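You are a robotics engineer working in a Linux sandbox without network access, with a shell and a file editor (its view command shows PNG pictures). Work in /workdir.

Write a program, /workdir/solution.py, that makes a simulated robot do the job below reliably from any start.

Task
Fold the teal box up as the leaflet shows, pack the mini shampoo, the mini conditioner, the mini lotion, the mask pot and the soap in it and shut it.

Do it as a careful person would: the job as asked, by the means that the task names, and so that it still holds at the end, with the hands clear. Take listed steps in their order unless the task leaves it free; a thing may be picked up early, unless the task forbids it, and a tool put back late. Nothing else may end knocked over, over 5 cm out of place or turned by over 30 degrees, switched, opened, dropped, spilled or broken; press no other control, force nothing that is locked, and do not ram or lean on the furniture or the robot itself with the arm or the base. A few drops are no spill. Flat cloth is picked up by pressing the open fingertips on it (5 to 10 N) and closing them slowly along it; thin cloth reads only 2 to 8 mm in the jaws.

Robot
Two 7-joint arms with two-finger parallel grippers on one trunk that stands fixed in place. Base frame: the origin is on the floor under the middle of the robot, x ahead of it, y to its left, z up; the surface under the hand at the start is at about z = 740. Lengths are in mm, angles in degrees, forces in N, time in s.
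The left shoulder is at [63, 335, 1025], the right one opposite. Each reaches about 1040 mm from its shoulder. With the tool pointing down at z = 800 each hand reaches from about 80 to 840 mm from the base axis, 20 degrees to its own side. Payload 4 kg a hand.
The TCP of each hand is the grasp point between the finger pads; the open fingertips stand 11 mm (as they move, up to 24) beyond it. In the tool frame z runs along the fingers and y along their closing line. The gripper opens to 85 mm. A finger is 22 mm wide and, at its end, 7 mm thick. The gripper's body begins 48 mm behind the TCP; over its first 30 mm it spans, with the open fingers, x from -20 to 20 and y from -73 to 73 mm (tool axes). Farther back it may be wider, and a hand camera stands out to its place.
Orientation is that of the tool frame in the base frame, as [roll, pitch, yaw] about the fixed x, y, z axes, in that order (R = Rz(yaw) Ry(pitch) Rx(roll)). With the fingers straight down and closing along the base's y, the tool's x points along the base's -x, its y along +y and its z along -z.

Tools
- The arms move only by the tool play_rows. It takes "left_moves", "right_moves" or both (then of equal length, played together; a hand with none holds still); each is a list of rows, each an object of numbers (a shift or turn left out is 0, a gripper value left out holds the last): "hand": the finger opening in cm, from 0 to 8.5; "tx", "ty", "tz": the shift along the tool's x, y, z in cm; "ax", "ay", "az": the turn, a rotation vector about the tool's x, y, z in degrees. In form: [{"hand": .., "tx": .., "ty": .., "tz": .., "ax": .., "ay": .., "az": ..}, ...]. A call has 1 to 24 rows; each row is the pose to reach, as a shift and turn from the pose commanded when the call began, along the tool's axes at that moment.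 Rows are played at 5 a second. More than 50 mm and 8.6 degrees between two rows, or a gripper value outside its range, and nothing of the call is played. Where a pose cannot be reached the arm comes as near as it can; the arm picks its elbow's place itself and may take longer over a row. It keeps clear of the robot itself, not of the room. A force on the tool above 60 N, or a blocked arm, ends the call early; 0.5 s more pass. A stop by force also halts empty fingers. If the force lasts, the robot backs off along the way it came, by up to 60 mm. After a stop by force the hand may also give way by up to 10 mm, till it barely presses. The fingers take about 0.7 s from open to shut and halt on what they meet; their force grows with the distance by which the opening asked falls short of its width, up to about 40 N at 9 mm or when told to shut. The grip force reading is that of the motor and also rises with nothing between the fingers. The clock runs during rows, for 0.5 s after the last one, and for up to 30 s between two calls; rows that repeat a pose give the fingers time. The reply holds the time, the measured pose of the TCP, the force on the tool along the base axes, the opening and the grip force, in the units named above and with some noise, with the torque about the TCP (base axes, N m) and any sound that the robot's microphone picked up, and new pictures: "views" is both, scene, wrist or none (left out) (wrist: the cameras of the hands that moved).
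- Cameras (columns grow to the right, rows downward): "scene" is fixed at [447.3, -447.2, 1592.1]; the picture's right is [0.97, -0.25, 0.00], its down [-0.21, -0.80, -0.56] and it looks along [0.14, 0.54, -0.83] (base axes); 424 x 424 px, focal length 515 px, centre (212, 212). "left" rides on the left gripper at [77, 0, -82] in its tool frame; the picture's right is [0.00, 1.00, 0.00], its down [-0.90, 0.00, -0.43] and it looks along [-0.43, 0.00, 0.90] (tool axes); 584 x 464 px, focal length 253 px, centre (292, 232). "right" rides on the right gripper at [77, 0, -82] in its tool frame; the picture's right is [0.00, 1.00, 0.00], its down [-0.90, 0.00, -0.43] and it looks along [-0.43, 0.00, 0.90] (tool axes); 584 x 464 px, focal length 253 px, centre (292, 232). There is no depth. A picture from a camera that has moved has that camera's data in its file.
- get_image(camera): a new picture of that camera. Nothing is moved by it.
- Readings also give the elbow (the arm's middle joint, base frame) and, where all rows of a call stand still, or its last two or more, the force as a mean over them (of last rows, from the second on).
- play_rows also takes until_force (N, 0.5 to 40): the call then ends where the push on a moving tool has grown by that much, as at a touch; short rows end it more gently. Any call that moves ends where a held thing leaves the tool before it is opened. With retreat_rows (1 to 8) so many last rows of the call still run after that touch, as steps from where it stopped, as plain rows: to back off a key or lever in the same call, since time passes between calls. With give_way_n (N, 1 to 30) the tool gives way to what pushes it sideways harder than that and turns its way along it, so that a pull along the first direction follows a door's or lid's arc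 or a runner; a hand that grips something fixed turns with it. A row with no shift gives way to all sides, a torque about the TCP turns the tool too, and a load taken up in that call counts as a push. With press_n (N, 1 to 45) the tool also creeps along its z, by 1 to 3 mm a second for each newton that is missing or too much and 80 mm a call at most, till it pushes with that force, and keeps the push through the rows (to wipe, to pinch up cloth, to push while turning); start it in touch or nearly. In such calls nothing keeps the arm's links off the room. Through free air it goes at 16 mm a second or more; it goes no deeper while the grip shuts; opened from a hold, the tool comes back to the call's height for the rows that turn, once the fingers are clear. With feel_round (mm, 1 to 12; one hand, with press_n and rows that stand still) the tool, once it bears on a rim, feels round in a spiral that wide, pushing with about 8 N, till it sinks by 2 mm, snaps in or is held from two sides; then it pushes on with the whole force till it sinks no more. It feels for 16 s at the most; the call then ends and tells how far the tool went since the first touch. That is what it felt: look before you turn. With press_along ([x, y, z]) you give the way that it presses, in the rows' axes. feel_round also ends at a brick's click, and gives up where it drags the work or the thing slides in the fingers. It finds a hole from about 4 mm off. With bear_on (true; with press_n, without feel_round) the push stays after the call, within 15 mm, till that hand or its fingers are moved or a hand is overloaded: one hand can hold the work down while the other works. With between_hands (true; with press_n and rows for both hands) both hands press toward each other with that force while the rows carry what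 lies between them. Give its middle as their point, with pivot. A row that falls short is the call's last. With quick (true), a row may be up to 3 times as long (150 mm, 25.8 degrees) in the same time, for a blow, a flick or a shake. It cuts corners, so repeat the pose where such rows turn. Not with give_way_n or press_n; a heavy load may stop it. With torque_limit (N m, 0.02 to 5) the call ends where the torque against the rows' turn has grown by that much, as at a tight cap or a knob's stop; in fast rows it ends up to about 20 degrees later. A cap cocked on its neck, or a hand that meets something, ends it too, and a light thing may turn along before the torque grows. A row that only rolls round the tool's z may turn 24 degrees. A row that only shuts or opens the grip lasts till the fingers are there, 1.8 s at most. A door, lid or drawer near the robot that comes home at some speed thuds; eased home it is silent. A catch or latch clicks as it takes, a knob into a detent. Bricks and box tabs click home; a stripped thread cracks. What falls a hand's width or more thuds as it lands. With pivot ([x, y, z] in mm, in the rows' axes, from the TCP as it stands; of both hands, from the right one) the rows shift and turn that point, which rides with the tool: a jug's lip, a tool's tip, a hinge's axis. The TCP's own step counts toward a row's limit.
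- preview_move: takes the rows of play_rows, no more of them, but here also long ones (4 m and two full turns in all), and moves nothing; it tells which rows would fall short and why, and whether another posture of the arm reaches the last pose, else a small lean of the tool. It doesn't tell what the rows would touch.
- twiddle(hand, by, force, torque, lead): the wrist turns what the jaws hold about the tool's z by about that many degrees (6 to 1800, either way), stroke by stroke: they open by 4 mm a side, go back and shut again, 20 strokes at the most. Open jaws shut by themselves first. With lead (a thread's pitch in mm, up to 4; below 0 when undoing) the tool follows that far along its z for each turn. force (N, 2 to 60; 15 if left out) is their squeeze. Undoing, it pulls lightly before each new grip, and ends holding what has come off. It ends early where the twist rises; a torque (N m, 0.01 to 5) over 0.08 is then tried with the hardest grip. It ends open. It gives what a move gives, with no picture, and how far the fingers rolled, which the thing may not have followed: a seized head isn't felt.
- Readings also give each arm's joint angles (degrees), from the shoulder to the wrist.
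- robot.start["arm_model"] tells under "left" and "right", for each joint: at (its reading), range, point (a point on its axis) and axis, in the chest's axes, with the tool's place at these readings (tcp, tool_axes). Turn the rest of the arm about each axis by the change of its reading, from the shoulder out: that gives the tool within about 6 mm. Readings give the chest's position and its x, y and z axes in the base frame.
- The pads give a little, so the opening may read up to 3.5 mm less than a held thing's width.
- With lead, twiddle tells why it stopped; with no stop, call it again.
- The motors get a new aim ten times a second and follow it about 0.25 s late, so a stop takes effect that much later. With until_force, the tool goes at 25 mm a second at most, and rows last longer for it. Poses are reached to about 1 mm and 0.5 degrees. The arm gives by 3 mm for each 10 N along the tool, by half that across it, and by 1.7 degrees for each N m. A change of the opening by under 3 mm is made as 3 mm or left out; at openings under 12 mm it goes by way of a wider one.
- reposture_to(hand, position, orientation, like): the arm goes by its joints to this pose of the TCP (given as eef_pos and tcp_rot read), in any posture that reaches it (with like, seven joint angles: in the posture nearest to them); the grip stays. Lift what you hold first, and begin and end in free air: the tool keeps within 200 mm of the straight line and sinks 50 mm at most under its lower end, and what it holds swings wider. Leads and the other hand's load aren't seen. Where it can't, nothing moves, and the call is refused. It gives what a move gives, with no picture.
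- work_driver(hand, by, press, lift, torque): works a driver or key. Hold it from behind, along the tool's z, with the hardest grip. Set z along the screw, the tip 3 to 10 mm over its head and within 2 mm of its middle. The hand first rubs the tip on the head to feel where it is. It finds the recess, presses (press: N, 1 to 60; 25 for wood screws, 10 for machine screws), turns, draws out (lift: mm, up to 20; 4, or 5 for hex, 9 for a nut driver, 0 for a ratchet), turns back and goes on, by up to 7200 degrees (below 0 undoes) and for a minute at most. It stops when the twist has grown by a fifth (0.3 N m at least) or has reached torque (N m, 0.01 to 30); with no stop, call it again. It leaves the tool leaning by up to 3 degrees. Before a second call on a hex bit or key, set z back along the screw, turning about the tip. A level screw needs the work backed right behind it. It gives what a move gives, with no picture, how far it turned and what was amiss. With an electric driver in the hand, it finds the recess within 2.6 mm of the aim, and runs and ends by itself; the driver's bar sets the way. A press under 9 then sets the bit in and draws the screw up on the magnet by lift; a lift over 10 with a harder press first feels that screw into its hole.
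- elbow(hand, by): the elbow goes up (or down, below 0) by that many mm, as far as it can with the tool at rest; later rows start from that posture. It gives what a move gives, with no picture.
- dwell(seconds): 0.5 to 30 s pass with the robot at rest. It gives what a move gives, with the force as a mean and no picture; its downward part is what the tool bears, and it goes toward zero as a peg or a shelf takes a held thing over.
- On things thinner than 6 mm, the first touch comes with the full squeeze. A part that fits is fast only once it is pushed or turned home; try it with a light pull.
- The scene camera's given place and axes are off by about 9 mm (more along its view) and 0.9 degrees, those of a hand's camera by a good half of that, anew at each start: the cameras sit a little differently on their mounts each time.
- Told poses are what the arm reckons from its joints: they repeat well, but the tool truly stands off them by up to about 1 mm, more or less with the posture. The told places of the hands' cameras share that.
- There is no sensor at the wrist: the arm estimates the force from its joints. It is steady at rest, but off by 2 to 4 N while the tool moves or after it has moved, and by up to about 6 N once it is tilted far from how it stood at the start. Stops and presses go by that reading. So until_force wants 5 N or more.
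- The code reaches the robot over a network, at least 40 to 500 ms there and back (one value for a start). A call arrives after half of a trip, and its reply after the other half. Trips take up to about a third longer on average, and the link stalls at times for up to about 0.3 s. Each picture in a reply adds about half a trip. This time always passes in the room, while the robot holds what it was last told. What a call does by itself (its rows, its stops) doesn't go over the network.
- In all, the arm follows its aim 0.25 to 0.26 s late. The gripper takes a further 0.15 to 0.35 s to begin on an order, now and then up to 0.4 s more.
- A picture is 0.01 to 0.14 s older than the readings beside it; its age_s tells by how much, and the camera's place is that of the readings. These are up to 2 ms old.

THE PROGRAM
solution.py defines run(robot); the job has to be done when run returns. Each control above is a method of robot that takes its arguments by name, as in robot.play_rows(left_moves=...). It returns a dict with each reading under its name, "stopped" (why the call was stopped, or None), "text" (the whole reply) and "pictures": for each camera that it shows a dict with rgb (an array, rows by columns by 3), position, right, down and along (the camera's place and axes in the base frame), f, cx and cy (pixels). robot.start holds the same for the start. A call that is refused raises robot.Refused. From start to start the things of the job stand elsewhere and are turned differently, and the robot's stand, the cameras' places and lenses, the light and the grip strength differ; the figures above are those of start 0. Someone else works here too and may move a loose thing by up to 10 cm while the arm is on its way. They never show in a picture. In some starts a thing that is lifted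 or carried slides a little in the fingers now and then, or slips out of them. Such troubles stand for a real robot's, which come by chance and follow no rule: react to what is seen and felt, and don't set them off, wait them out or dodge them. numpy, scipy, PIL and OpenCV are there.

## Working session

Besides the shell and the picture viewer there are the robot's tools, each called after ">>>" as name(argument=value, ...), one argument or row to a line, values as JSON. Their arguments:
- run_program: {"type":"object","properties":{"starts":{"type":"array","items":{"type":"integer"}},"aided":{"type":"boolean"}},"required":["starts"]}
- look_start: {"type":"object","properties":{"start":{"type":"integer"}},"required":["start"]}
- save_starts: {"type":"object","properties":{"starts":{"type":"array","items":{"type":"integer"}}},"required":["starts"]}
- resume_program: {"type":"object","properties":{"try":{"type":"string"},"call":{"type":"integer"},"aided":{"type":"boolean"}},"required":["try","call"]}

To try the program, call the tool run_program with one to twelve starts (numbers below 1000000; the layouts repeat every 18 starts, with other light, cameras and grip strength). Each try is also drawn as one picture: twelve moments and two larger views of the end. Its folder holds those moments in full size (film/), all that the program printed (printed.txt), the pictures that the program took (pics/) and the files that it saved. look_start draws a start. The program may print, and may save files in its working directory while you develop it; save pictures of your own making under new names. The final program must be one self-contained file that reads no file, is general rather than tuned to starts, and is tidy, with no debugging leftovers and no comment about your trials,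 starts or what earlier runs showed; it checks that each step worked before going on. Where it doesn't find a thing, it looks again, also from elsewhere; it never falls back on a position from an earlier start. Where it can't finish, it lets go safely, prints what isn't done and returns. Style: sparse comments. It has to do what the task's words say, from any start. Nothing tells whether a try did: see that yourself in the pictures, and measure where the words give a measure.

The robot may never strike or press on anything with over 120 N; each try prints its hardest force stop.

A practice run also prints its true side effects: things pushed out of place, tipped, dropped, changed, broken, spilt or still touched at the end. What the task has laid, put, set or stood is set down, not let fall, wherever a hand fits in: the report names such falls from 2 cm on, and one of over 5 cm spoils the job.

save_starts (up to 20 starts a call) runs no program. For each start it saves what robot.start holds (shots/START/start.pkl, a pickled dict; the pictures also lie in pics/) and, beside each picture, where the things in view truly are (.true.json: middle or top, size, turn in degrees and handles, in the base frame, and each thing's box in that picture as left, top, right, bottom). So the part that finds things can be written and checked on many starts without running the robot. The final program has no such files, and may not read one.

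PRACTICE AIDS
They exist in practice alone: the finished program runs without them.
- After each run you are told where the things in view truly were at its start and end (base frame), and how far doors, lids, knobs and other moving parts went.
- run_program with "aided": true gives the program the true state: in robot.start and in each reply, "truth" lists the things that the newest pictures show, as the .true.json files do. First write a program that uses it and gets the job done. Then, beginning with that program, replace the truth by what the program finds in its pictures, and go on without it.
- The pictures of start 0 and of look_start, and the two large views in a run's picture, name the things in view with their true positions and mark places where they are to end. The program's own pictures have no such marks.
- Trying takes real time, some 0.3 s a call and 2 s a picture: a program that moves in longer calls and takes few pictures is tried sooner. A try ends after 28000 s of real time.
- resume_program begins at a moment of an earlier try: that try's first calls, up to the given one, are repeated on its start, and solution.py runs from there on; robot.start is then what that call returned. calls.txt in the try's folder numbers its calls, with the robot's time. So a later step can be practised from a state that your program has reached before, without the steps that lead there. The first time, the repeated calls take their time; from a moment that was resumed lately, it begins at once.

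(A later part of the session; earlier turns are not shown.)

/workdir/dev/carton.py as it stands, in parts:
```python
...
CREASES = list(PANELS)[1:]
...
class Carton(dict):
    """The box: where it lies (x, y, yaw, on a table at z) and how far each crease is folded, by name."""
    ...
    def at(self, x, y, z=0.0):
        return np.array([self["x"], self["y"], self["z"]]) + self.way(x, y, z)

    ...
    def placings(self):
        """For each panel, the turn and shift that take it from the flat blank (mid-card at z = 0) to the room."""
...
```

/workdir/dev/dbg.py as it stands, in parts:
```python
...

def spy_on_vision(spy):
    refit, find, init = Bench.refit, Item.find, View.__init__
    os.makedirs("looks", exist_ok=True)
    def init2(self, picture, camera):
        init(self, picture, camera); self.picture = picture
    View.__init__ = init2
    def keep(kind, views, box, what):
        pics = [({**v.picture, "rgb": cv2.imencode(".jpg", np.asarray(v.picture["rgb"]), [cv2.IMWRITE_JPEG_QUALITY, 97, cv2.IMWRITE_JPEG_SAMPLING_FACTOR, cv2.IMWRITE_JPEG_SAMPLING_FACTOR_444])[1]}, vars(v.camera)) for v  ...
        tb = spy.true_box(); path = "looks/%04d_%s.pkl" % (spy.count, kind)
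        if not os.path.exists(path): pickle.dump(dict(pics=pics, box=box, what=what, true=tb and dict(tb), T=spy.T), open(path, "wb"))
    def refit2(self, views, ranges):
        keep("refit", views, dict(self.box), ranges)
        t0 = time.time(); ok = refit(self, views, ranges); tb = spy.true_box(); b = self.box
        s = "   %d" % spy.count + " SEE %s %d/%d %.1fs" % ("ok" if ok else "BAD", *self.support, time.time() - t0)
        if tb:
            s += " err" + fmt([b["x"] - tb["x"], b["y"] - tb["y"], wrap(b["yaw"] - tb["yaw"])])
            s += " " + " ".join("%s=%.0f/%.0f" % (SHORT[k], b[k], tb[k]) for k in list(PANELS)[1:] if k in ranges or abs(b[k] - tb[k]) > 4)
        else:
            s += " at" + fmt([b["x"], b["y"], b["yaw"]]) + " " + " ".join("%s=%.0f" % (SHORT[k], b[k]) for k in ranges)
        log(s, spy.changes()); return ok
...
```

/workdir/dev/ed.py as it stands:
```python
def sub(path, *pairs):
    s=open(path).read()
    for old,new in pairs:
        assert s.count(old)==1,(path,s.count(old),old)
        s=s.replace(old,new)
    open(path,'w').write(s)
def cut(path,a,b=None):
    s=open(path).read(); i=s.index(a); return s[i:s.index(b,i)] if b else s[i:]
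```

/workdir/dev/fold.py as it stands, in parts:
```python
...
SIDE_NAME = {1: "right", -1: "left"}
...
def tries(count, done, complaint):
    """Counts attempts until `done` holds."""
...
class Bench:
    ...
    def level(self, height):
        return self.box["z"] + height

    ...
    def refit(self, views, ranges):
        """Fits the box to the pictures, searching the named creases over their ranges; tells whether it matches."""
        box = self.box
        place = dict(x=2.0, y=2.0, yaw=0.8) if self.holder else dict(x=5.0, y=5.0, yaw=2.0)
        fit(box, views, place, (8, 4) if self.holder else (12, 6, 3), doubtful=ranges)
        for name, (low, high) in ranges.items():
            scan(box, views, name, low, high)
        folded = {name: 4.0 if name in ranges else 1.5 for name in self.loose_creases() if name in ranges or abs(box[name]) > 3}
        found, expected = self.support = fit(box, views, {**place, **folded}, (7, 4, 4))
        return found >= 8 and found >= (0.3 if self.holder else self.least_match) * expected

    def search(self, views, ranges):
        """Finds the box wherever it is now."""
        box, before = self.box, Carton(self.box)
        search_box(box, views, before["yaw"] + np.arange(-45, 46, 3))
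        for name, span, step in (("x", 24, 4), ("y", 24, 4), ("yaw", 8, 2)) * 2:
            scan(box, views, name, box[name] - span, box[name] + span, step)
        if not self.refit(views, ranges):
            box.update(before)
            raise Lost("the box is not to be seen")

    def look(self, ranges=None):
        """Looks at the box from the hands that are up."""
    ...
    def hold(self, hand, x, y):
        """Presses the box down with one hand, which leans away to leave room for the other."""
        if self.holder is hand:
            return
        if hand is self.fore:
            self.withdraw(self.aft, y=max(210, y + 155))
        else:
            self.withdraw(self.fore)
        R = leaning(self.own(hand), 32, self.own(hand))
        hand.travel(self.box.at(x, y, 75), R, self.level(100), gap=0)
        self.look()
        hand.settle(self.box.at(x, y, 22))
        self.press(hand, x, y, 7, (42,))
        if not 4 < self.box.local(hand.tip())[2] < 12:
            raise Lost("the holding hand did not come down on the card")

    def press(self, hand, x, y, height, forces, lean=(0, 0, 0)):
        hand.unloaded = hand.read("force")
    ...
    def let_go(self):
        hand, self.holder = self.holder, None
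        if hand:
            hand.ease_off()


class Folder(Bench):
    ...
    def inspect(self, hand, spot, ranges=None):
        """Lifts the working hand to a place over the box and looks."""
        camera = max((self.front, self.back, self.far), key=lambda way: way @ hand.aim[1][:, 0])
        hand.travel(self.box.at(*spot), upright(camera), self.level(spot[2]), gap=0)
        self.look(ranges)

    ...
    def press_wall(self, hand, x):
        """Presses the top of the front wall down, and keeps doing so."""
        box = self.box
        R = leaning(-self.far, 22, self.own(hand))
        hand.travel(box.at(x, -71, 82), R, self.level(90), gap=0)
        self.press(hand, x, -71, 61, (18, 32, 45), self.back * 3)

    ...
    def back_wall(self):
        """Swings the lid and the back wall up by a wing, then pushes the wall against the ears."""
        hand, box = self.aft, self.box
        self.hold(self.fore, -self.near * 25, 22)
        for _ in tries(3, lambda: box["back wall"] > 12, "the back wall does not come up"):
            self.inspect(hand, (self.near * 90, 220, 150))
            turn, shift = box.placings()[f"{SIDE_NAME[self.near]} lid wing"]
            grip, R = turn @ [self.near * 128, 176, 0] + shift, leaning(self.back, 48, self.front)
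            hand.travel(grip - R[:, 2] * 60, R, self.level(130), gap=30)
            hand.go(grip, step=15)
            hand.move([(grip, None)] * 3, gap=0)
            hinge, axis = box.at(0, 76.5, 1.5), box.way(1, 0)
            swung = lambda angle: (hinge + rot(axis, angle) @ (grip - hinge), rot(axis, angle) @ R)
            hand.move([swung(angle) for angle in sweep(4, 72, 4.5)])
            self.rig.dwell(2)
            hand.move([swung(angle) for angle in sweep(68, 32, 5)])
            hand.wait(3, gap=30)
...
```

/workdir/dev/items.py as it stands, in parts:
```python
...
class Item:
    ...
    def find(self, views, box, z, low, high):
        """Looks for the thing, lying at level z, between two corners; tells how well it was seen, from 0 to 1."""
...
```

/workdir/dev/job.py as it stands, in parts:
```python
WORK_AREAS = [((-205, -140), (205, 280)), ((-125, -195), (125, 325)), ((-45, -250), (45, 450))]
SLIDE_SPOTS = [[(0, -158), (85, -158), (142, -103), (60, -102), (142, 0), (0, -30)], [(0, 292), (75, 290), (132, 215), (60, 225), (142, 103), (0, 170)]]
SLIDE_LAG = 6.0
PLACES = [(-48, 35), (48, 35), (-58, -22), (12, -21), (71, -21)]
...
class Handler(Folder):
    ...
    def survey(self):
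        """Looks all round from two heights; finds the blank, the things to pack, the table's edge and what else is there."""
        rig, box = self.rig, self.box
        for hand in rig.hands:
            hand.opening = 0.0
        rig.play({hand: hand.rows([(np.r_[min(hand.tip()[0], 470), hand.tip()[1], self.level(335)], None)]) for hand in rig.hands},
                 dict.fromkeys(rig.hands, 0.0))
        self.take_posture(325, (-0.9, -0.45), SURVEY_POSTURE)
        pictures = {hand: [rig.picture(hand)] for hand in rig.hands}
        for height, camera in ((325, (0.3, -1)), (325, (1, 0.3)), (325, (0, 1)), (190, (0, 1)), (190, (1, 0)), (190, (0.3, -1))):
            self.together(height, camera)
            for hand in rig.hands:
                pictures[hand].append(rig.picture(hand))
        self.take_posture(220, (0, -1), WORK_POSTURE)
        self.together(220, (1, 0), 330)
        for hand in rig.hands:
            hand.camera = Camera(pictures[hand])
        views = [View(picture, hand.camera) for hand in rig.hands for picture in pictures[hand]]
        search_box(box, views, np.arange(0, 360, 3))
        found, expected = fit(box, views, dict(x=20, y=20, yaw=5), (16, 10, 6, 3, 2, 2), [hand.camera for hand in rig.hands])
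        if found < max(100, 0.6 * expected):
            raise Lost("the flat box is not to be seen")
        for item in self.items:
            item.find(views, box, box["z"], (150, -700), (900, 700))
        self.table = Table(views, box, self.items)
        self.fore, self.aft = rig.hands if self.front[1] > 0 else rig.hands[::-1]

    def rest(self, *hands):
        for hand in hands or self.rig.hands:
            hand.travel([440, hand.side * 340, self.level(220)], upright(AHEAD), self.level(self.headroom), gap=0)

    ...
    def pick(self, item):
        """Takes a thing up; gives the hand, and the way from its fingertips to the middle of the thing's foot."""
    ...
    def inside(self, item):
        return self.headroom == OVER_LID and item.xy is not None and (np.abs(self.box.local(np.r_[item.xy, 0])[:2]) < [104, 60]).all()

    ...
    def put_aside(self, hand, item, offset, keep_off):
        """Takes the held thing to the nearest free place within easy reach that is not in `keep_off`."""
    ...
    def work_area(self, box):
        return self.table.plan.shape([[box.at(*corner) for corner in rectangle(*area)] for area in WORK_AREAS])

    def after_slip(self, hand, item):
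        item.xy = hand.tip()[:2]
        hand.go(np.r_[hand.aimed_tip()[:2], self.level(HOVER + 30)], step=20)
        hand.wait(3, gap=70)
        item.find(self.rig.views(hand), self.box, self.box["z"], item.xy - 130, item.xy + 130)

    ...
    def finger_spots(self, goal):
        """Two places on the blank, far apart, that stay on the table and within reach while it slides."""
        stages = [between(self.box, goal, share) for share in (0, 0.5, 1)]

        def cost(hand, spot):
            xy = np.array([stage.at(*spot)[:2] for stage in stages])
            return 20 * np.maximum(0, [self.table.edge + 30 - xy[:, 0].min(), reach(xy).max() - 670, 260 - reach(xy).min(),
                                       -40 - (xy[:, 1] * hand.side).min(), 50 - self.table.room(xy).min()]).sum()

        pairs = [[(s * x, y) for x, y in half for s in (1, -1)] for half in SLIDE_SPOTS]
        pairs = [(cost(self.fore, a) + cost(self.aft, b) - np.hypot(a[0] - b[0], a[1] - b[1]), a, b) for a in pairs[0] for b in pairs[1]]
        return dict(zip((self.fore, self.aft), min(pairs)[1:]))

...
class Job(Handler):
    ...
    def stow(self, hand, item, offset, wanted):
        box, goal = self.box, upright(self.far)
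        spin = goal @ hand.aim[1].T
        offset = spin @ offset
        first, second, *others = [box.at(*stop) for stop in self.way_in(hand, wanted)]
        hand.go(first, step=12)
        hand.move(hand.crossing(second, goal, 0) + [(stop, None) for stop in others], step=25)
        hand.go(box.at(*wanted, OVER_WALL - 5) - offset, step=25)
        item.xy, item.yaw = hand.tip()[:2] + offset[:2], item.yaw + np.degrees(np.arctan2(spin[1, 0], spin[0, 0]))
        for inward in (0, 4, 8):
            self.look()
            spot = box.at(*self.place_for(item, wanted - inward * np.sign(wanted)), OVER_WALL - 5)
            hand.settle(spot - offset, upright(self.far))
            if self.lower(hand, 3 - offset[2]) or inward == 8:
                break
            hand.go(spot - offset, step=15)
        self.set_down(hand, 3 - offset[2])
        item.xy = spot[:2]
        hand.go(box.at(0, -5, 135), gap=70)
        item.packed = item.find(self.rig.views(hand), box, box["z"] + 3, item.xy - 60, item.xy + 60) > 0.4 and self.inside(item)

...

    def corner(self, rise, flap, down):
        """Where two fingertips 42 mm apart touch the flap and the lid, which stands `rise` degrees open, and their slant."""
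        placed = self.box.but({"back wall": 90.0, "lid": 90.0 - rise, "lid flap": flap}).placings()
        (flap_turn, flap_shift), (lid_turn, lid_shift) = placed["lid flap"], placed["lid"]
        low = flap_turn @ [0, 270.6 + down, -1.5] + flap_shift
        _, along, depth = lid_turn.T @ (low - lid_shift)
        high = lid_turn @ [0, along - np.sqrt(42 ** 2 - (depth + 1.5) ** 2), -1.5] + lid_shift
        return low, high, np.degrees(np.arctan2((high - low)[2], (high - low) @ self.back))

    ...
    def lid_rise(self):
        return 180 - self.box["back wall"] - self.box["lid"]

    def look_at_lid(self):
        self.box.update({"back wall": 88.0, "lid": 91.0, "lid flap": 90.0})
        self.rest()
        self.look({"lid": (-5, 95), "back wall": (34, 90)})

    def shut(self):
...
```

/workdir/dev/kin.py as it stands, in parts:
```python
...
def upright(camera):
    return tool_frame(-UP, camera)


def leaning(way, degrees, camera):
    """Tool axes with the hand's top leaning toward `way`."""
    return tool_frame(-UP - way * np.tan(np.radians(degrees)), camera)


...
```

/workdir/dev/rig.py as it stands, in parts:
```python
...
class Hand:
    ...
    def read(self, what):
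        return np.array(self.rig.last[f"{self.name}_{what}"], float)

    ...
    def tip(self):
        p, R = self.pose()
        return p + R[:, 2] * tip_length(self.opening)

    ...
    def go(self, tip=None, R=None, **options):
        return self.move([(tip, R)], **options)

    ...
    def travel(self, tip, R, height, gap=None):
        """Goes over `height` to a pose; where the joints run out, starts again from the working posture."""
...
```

```bash
cd /workdir/runs; grep -E "LIMIT|reach|reposture|Slipped|FIND soap|goal" 063_start28/log.txt | cut -c1-200 | head -40; grep -E "SEE" 063_start17/log.txt | cut -c1-120 | head -8; grep -B1 -A3 "SEE.* [0-9]*/[0-9]* " 063_start28/log.txt | grep -E "lf=|lw=" | grep SEE | cut -c1-120
```

```text
2 t4 take_posture>reposture:235 r(469,-291,325) 
3 t19 take_posture>reposture:235 l(470,290,325) 
24 t38 take_posture>reposture:235 r(470,-290,220) 
25 t40 take_posture>reposture:235 l(470,290,220) 
   26 FIND soap 0.94 at(285,-272,126) err(-1,0,0)
   box (371,103,171) edge 179.0 goal (449,65,180)
   52 FIND soap 1.07 at(285,-271,126) err(-1,1,0)
54 t97 clear_way>pick:1312 R(163,338,34)g60 LIMIT3 q(7,24,-9,144,17,12,-86) 
55 t101 pick>touch:240 R(163,338,7)g60 LIMIT3 q(-13,36,-36,145,78,21,-149) 
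56 t103 clear_way>pick:1314 R(164,338,4)g40 LIMIT3 q(-13,36,-36,145,78,21,-149) 
57 t104 clear_way>put_aside:1351 R(164,338,35)g40 LIMIT3 q(-21,32,-47,143,60,26,-132) soap(286,-273,780,0)
   !! Slipped a thing slipped out of the fingers
   63 FIND soap 1.10 at(356,-433,126) err(-1,-0,0)
182 t302 ears>fold_ear:987 L(170,-84,9) LIMIT3 q(42,29,-3,141,10,10,-145) r(1,23,9)F(3,0,41) 
294 t489 fold_flap>bend:951 l(1,175,8)F(-1,-1,40) R(175,218,4) LIMIT3 q(53,30,8,143,-27,8,-111) 
360 t598 back_wall>travel:225 l(-26,22,8)F(3,-3,42) R(111,221,130)g30 LIMIT6 q(29,40,66,145,-67,87,-176) 
361 t599 back_wall>travel:225 l(-26,22,8)F(3,-3,42) R(111,221,130)g30 LIMIT6 q(29,40,65,145,-67,87,-176)  right hand out of reach, approached as far as the arm can: row 1 (row 1: joint 4, 7 at its end
362 t600 travel>settle:191 l(-26,22,8)F(3,-3,42) R(109,222,123)g30 LIMIT6 q(26,40,60,145,-68,84,-175)  right hand out of reach, approached as far as the arm can: row 1 (row 1: joint 4, 7 at its end (1
363 t600 travel>settle:191 l(-26,22,8)F(3,-3,42) R(108,222,117)g30 LIMIT6 q(23,39,55,145,-69,80,-176)  right hand out of reach, approached as far as the arm can: row 1 (row 1: joint 4, 7 at its end (1
364 t601 travel>settle:191 l(-26,22,8)F(3,-3,42) R(107,222,106)g30 LIMIT6 q(8,34,32,145,-73,66,-175)  right hand out of reach, approached as far as the arm can: row 2 (row 2: joint 4, 7 at its end (1 
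   !! OutOfReach the right hand cannot reach [ 294. -148.  797.]
365 t604 back_wall>travel:228 l(-26,22,8)F(3,-3,42) R(111,222,213)g30 LIMIT6 q(47,50,107,139,-51,117,-176)  right hand out of reach, approached as far as the arm can: row 4 (row 4: joint 6, 7 at its e
366 t617 travel>reposture:235 l(-26,22,8)F(3,-3,42) r(-37,411,270)g30 
367 t620 back_wall>travel:225 l(-26,22,8)F(3,-3,42) R(113,220,58)g30 LIMIT3 q(-53,61,-54,144,-33,3,136) 
368 t620 travel>settle:191 l(-26,22,8)F(3,-3,42) R(113,220,58)g30 LIMIT3 q(-52,61,-54,144,-33,3,136) 
369 t621 travel>settle:191 l(-26,22,8)F(3,-3,41) R(112,221,58)g30 LIMIT3 q(-53,61,-54,144,-33,4,136) 
370 t622 attempt>back_wall:1135 l(-26,22,8)F(3,-2,41) R(112,176,17)g30 LIMIT3 q(-44,76,-57,145,-34,-16,136) 
371 t624 attempt>back_wall:1136 l(-26,22,8)F(3,-3,42) R(111,176,17) LIMIT3 q(-44,76,-57,145,-34,-16,136) rlw=90
   475 FIND soap 1.08 at(356,-433,126) err(-1,-0,0)
   492 FIND soap 0.86 at(332,100,0) err(-7,0,1)
   69 SEE ok 181/197 0.3s err(-1,0,-0)  
   74 SEE ok 215/235 0.1s err(-1,1,-0)  
   79 SEE ok 166/249 0.1s err(-0,1,-0)  
   87 SEE ok 156/175 0.1s err(-0,1,-0)  
   99 SEE ok 151/175 0.1s err(0,2,-0) rs=20/32 
   110 SEE ok 154/176 0.3s err(-0,2,-0) rs=88/89 rbe=-30/-37 rfe=-41/-37 
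   114 SEE ok 156/194 0.1s err(-1,2,-0) rbe=-32/-37 rfe=-42/-37 
   125 SEE ok 153/192 0.2s err(-1,2,-0) rbe=-33/-37 rfe=-41/-37 ls=20/34 
   289 SEE ok 117/122 0.2s err(-0,1,0) rlw=21/24 
   300 SEE ok 115/120 0.4s err(0,1,0) rlw=92/92 
   314 SEE ok 110/113 0.2s err(0,1,0) llw=32/39 
   324 SEE ok 106/110 0.3s err(0,1,0) llw=91/91 
   338 SEE ok 71/76 0.1s err(-0,2,0) lf=22/28 
   347 SEE ok 70/74 0.3s err(-0,2,0) lf=61/64 
```

```bash
cd /workdir/dev; mkdir -p old/v63; cp kin.py rig.py carton.py see.py items.py fold.py job.py main.py dbg.py old/v63/; python3 - <<'EOF'
from ed import *
sub('fold.py',
("found, expected = self.support = fit(","found, expected = fit("),
('''        hand, box = self.aft, self.box
        self.hold(self.fore, -self.near * 25, 22)
''','''        hand, box, s = self.aft, self.box, -self.near
        self.hold(self.fore, -s * 25, 22)
'''),
('''            self.inspect(hand, (self.near * 90, 220, 150))
            turn, shift = box.placings()[f"{SIDE_NAME[self.near]} lid wing"]
            grip, R = turn @ [self.near * 128, 176, 0] + shift, leaning(self.back, 48, self.front)
''','''            self.inspect(hand, (s * 50, 220, 150))
            turn, shift = box.placings()[f"{SIDE_NAME[s]} lid wing"]
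            grip, R = turn @ [s * 128, 176, 0] + shift, leaning(self.back, 48, self.front)
'''),
('''        box, before = self.box, Carton(self.box)
        if not self.refit(self.rig.views(*(hand for hand in self.rig.hands if hand.tip()[2] > self.level(65))), ranges or {}):
''','''        box, before = self.box, Carton(self.box)
        raised = [hand for hand in self.rig.hands if hand.tip()[2] > self.level(65)]
        if not self.refit(self.rig.views(*raised), ranges or {}):
'''))
sub('job.py',
(cut('job.py','SLIDE_SPOTS =','SLIDE_LAG'),
'''INNER_SPOTS = [[(0, -25), (55, -20)], [(0, 200), (60, 225)]]
OUTER_SPOTS = [[(0, -158), (85, -158), (142, -103), (60, -102), (142, 0)], [(0, 292), (75, 290), (132, 215), (142, 103)]]
'''),
('''        pairs = [[(s * x, y) for x, y in half for s in (1, -1)] for half in SLIDE_SPOTS]
        pairs = [(cost(self.fore, a) + cost(self.aft, b) - np.hypot(a[0] - b[0], a[1] - b[1]), a, b) for a in pairs[0] for b in pairs[1]]
''','''        flat = not any(self.box[name] for name in CREASES)
        front, back = ([(s * x, y) for x, y in inner + outer * flat for s in (1, -1)] for inner, outer in zip(INNER_SPOTS, OUTER_SPOTS))
        pairs = [(cost(self.fore, a) + cost(self.aft, b) - np.hypot(a[0] - b[0], a[1] - b[1]), a, b) for a in front for b in back]
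'''),
('''        for inward in (0, 4, 8):
            self.look()
''','''        for inward in (0, 4, 8):
            try:
                self.look()
            except Lost:
                self.search(self.rig.views(), {})
'''),
(cut('job.py','        hand.go(box.at(0, -5, 135), gap=70)','    def corner('),
'''        self.look_inside(hand, [item], (0,))

    def look_inside(self, hand, items, places):
        """Notes which of the things are seen lying in the box."""
        views = []
        for x in places:
            hand.travel(self.box.at(x, -5, 135), upright(self.far), self.level(135), gap=70)
            views += self.rig.views(hand)
        for item in items:
            item.packed = item.find(views, self.box, self.level(3), item.xy - 60, item.xy + 60) > 0.4 and self.inside(item)

    def pack(self):
        for _ in tries(3, lambda: all(item.packed for item in self.items), "the things do not stay in the box"):
            for item, wanted in zip(self.items, PLACES):
                for _ in tries(7, lambda: item.packed, f"the {item.name} does not get into the box"):
                    hand, offset = self.pick(item)
                    try:
                        if hand.aim[1][2, 2] > -0.999:
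                            self.put_aside(hand, item, offset, self.work_area(self.box))
                        else:
                            self.stow(hand, item, offset, wanted)
                    except Slipped:
                        self.after_slip(hand, item)
            self.look_inside(hand, self.items, (0, self.near * 50))

'''),
('''        self.box.update({"back wall": 88.0, "lid": 91.0, "lid flap": 90.0})
        self.rest()
        self.look({"lid": (-5, 95), "back wall": (34, 90)})
''','''        self.box.update({"back wall": 88.0, "lid": 91.0, "lid flap": 88.0})
        self.rest()
        self.look({"lid": (-5, 95), "back wall": (34, 90)})
        if self.lid_rise() > 15:
            self.box["lid flap"] = 62.0
'''),
('''        self.look()
        for _ in tries(4, lambda: self.lid_rise() < 5, "the lid does not stay shut"):
            if self.lid_rise() > 15:
                self.press_wall(self.fore, 0)
                self.let_go()
                self.inspect''','''        self.look()
        if self.lid_rise() > 100:
            self.press_wall(self.fore, 0)
            self.let_go()
        for _ in tries(4, lambda: self.lid_rise() < 5, "the lid does not stay shut"):
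            if self.lid_rise() > 15:
                self.inspect'''),
)
sub('dbg.py',('''        s = "   %d" % spy.count + " SEE %s %d/%d %.1fs" % ("ok" if ok else "BAD", *self.support,''','''        s = "   %d" % spy.count + " SEE %s %d/%d %.1fs" % ("ok" if ok else "BAD", *SUPPORT,'''),
('''def spy_on_vision(spy):
''','''_fit, SUPPORT = fit, [0, 0]
def fit(*a, **k):
    SUPPORT[:] = _fit(*a, **k); return tuple(SUPPORT)

def spy_on_vision(spy):
'''))
EOF
./mk.sh kin.py rig.py carton.py see.py items.py fold.py job.py main.py; awk 'length>130' ../solution.py | wc -l; awk 'length>140' ../solution.py | wc -l; python3 -m pyflakes ../solution.py 2>&1 | head; python3 - <<'EOF'
import re,ast
s=open('/workdir/solution.py').read(); t=ast.parse(s)
names=[n.name for n in ast.walk(t) if isinstance(n,(ast.FunctionDef,ast.ClassDef))]+[x.id for n in t.body if isinstance(n,ast.Assign) for y in n.targets for x in ast.walk(y) if isinstance(x,ast.Name)]
print([n for n in names if len(re.findall(r'\b'+n+r'\b',s))<2])
EOF
```

```text
30
10
python3.13: No module named pyflakes
['on_level']
```

```bash
cd /workdir/dev; wc -l kin.py rig.py carton.py see.py items.py fold.py job.py main.py; cat mk.sh go.sh; cat kin.py rig.py
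```

```text
  100 kin.py
  213 rig.py
  105 carton.py
  223 see.py
  109 items.py
  420 fold.py
  473 job.py
   17 main.py
 1660 total
#!/bin/bash
cd /workdir/dev; cat "$@" > ../solution.py; python3 -m py_compile ../solution.py
#!/bin/bash
# go.sh FIRST LAST [run folder]
cd /workdir/dev
echo "FIRST, LAST, FROM = '$1', '$2', '$3'" > cfg.py
./mk.sh kin.py rig.py carton.py see.py items.py fold.py job.py dbg.py cfg.py
[ -n "$3" ] && grep "===== $1" ../runs/$3/log.txt
true
import re
from contextlib import suppress

import cv2
import numpy as np
from scipy.spatial.transform import Rotation

UP, AHEAD = np.array([0.0, 0.0, 1.0]), np.array([1.0, 0.0, 0.0])
TABLE_HEIGHT = 740.0
SURVEY_POSTURE = [-18, 23, -41, 90, 17, 75, 130]
WORK_POSTURE = [-18, 23, -41, 102, 17, 60, 61]


def unit(v):
    v = np.asarray(v, float)
    return v / np.linalg.norm(v)


def rot(axis, degrees):
    return cv2.Rodrigues(unit(axis) * np.radians(degrees))[0]


def rotvec(R):
    return np.degrees(Rotation.from_matrix(R).as_rotvec())


def from_rotvec(w):
    return cv2.Rodrigues(np.radians(np.asarray(w, float)))[0]


def wrap(degrees):
    return (degrees + 180.0) % 360.0 - 180.0


def tool_frame(along, camera):
    """Tool axes with the fingers along `along` and the camera on the side `camera`."""
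    z = unit(along)
    x = unit(np.asarray(camera, float) - z * np.dot(camera, z))
    return np.column_stack([x, np.cross(z, x), z])


def upright(camera):
    return tool_frame(-UP, camera)


def leaning(way, degrees, camera):
    """Tool axes with the hand's top leaning toward `way`."""
    return tool_frame(-UP - way * np.tan(np.radians(degrees)), camera)


def tilt_and_yaw(R):
    """Splits tool axes into a turn about the vertical and a tilt (a rotation vector) that follows it."""
    axis = np.cross(-UP, R[:, 2])
    tilt = axis / max(np.linalg.norm(axis), 1e-9) * np.degrees(np.arccos(np.clip(-R[2, 2], -1, 1)))
    x, y, _ = from_rotvec(-tilt) @ R[:, 0]
    return tilt, np.degrees(np.arctan2(y, x))


def tip_length(gap):
    """How far the fingertips stand beyond the TCP at this opening."""
    return 11.2 + 0.885 * (np.sqrt(57.15 ** 2 - (gap / 2 - 4.9) ** 2) - 43.04)


class Chain:
    """Kinematics of one arm."""

    def __init__(self, model, chest, axes):
        axes = np.array(axes, float).T
        self.at = np.array(model["at"], float)
        self.range = np.array(model["range"], float)
        self.point = np.array(model["point"]) @ axes.T + chest
        self.axis = np.array([unit(axes @ a) for a in model["axis"]])
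        self.tcp = axes @ model["tcp"] + chest
        self.tool = Rotation.from_matrix(axes @ np.array(model["tool_axes"]).T).as_matrix()

    def forward(self, q):
        R, t = np.eye(3), np.zeros(3)
        points, axes = np.zeros((7, 3)), np.zeros((7, 3))
        for i in range(7):
            points[i], axes[i] = R @ self.point[i] + t, R @ self.axis[i]
            turn = from_rotvec(axes[i] * (q[i] - self.at[i]))
            R, t = turn @ R, turn @ (t - points[i]) + points[i]
        return R @ self.tcp + t, R @ self.tool, points, axes

    def solve(self, p, R, q, rounds=40):
        """The joint angles nearest to q for a pose, limits aside, and the error left (mm)."""
        q = np.array(q, float)
        for _ in range(rounds):
            p1, R1, points, axes = self.forward(q)
            e = np.r_[(p - p1) / 300.0, np.radians(rotvec(R @ R1.T))]
            size = np.linalg.norm(e)
            if size < 1e-3:
                break
            J = np.vstack([np.cross(axes, p1 - points).T / 300.0, axes.T])
            step = J.T @ np.linalg.solve(J @ J.T + 2e-3 * np.eye(6), e * min(1.0, 0.3 / size))
            q += np.degrees(step)
        return q, 300.0 * size

    def margin(self, q):
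        return np.minimum(q - self.range[:, 0], self.range[:, 1] - q)


class Trouble(Exception):
    pass


class Lost(Trouble):
    pass


class Slipped(Trouble):
    pass


class OutOfReach(Trouble):
    pass


class Hand:
    """One arm: its readings, and the pose it was last told to take."""

    def __init__(self, rig, name):
        start = rig.robot.start
        self.rig, self.name = rig, name
        self.side = 1.0 if name == "left" else -1.0
        self.chain = Chain(start["arm_model"][name], np.array(start["chest position"]), start["chest axes"])
        self.aim = self.pose()
        self.opening = min(self.read("finger_gap"), 85.0)
        self.camera = None
        self.unloaded, self.strain = np.zeros(3), np.zeros(3)
        self.holding = False

    def read(self, what):
        return np.array(self.rig.last[f"{self.name}_{what}"], float)

    def pose(self):
        return self.read("eef_pos"), Rotation.from_euler("xyz", self.read("tcp_rot"), degrees=True).as_matrix()

    def tip(self):
        p, R = self.pose()
        return p + R[:, 2] * tip_length(self.opening)

    def aimed_tip(self):
        return self.aim[0] + self.aim[1][:, 2] * tip_length(self.opening)

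    def along(self, way):
        return (self.aim[1].T @ way).tolist()

    def sync(self, slack=1.2):
        p, R = self.pose()
        if np.linalg.norm(p - self.aim[0]) > slack or np.linalg.norm(rotvec(R.T @ self.aim[1])) > 0.7:
            self.aim = (p, R)

    def rows(self, way, step=40.0, turn=8.0):
        """Cuts a way of (fingertip, orientation) points into rows of TCP poses."""
        tip, R = self.aimed_tip(), self.aim[1]
        length, out = tip_length(self.opening), []
        for goal, G in way:
            goal, G = tip if goal is None else np.asarray(goal, float), R if G is None else G
            w = rotvec(G @ R.T)
            n = int(np.ceil(max(np.linalg.norm(goal - tip) / step, np.linalg.norm(w) / turn, 1.0) - 1e-6))
            for k in np.arange(1, n + 1) / n:
                Rk = from_rotvec(w * k) @ R
                out.append((tip + (goal - tip) * k - Rk[:, 2] * length, Rk))
            tip, R = goal, G
        return out

    def rows_to(self, p, R):
        return self.rows([(p + R[:, 2] * tip_length(self.opening), R)], 15.0, 5.0)

    def move(self, way, step=40.0, turn=8.0, gap=None, **options):
        self.opening = self.opening if gap is None else gap
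        return self.rig.play({self: self.rows(way, step, turn)}, {self: gap}, **options)

    def go(self, tip=None, R=None, **options):
        return self.move([(tip, R)], **options)

    def shift(self, by, **options):
        return self.go(self.aimed_tip() + by, **options)

    def wait(self, rows=3, **options):
        return self.move([(None, None)] * rows, **options)

    def settle(self, tip, R=None):
        """Moves in free air until the measured fingertip is at `tip`."""
        R = self.aim[1] if R is None else R
        for _ in range(3):
            self.sync()
            if np.linalg.norm(self.tip() - tip) < 1.2 and np.linalg.norm(rotvec(self.aim[1].T @ R)) < 1.5:
                return
            self.go(tip, R, step=15.0)
        if np.linalg.norm(self.tip() - tip) > 4.0 or np.linalg.norm(rotvec(self.pose()[1].T @ R)) > 3.0:
            raise OutOfReach(f"the {self.name} hand cannot reach {np.round(tip)}")

    def trace(self, rows):
        """The joints' least margin to a limit along the rows (negative: out of reach)."""
        q, least = self.read("joint angles"), 180.0
        for p, R in rows:
            q, error = self.chain.solve(p, R, q)
            least = min(least, self.chain.margin(q).min() if error < 2.0 else -error)
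        return least

    def crossing(self, tip, R, height):
        """A way over `height` to a pose, turning the wrist whichever way leaves its joints more room."""
        start, R0 = self.aimed_tip(), self.aim[1]
        a, b = start.copy(), np.array(tip, float)
        a[2], b[2] = max(a[2], height), max(b[2], height)
        (tilt0, yaw0), (tilt1, yaw1) = tilt_and_yaw(R0), tilt_and_yaw(R)
        short = wrap(yaw1 - yaw0)
        options = []
        for spin in (short, short - np.copysign(360.0, short)):
            n = int(abs(spin) // 32) + 1
            way = [(a, R0)] * int(a[2] > start[2] + 1)
            way += [(a + (b - a) * k, from_rotvec(tilt0 + (tilt1 - tilt0) * k) @ upright(rot(UP, yaw0 + spin * k)[:, 0]))
                    for k in np.arange(1, n + 1) / n]
            way += [(tip, R)] * int(b[2] > tip[2] + 1)
            options.append((min(self.trace(self.rows(way, 80.0, 20.0)), 20.0) - abs(spin) / 30, way))
        return max(options, key=lambda option: option[0])[1]

    def travel(self, tip, R, height, gap=None):
        """Goes over `height` to a pose; where the joints run out, starts again from the working posture."""
        self.opening = self.opening if gap is None else gap
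        for _ in range(2):
            self.sync()
            self.move(self.crossing(tip, R, height), step=42.0, gap=gap)
            with suppress(OutOfReach):
                return self.settle(np.asarray(tip, float), R)
            self.go(np.r_[self.tip()[:2], TABLE_HEIGHT + 270])
            self.reposture([440, self.side * 340, TABLE_HEIGHT + 270], upright([0, -self.side, 0]), WORK_POSTURE)
        raise OutOfReach(f"the {self.name} hand cannot reach {np.round(tip)}")

    def reposture(self, tip, R, like):
        position = np.asarray(tip, float) - R[:, 2] * tip_length(self.opening)
        orientation = Rotation.from_matrix(R).as_euler("xyz", degrees=True)
        self.rig.last = self.rig.robot.reposture_to(hand=self.name, position=position.tolist(), orientation=orientation.tolist(), like=like)
        self.aim = self.pose()

    def touch(self, by, force=5.0):
        """Moves until something is felt; tells whether it was."""
        return self.shift(by, step=10.0, until_force=force)

    def bear(self, force, lean=(0.0, 0.0, 0.0)):
        """Presses straight down and keeps doing so; `lean` is the sideways push wanted."""
        down = self.along(-UP)
        self.wait(4, press_n=force, press_along=down, bear_on=True)
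        for _ in range(3):
            drag = (self.read("force") - self.unloaded + lean) * [1, 1, 0]
            if np.linalg.norm(drag) < 2.5:
                break
            self.move([(self.aimed_tip() + drag / 2.2, None), (None, None)], press_n=force, press_along=down, bear_on=True)
            self.strain += drag / 2.2
        self.strain[2] = -0.62 * force

    def ease_off(self):
        """Ends a press by undoing the arm's strain, so that nothing is dragged along."""
        slack, self.strain = self.aimed_tip() - self.strain, np.zeros(3)
        self.move([(slack, None), (slack + 14 * UP, None)], step=7)
        self.sync()


class Rig:
    def __init__(self, robot):
        self.robot, self.last = robot, robot.start
        self.left, self.right = Hand(self, "left"), Hand(self, "right")
        self.hands = (self.left, self.right)
        self.heard = ""

    def dwell(self, seconds):
        self.last = self.robot.dwell(seconds=seconds)

    def picture(self, hand):
        return self.robot.get_image(camera=hand.name)["pictures"][hand.name]

    def views(self, *hands):
        return [View(self.picture(hand), hand.camera) for hand in hands or self.hands]

    def send(self, rows, gaps, options):
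        """Plays up to 24 rows; gives the reason for a stop, if there was one."""
        call = dict(options)
        for hand, poses in rows.items():
            p0, R0 = hand.aim
            grip = {} if gaps.get(hand) is None else {"hand": round(gaps[hand] / 10.0, 2)}
            steps = [np.r_[R0.T @ (p - p0) / 10.0, rotvec(R0.T @ R)].round(3).tolist() for p, R in poses]
            call[hand.name + "_moves"] = [{**dict(zip(("tx", "ty", "tz", "ax", "ay", "az"), step)), **grip} for step in steps]
        self.last = self.robot.play_rows(**call)
        stopped = self.last["stopped"] or ""
        self.heard += str(self.last.get("heard") or "")
        for hand, poses in rows.items():
            hand.aim = hand.pose() if stopped or "press_n" in options else poses[-1]
        for hand in self.hands:
            if f"({hand.name} hand): the force on the tool passed its limit" in stopped:
                hand.aim, hand.strain = hand.pose(), np.zeros(3)
        if "held thing" in stopped and any(hand.holding for hand in rows):
            self.dwell(0.6)
        for hand in rows:
            if hand.holding and hand.read("finger_gap") < 15:
                hand.holding = False
                raise Slipped("a thing slipped out of the fingers")
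        return stopped

    def play(self, rows, gaps=None, **options):
        """Plays rows of any number; goes on where the card merely left the fingers. Tells whether it was stopped."""
        total = max(len(poses) for poses in rows.values())
        rows = {hand: poses + poses[-1:] * (total - len(poses)) for hand, poses in rows.items()}
        for first in range(0, total, 24):
            stopped = self.send({hand: poses[first:first + 24] for hand, poses in rows.items()}, gaps or {}, options)
            row = re.search(r"row (\d+).*held thing", stopped)
            if row:
                left = {hand: poses[first + int(row[1]) - 1:] for hand, poses in rows.items()}
                return self.play({hand: hand.rows_to(*poses[0]) + poses[1:] for hand, poses in left.items()}, gaps, **options)
            if stopped:
                return True
        return False
```

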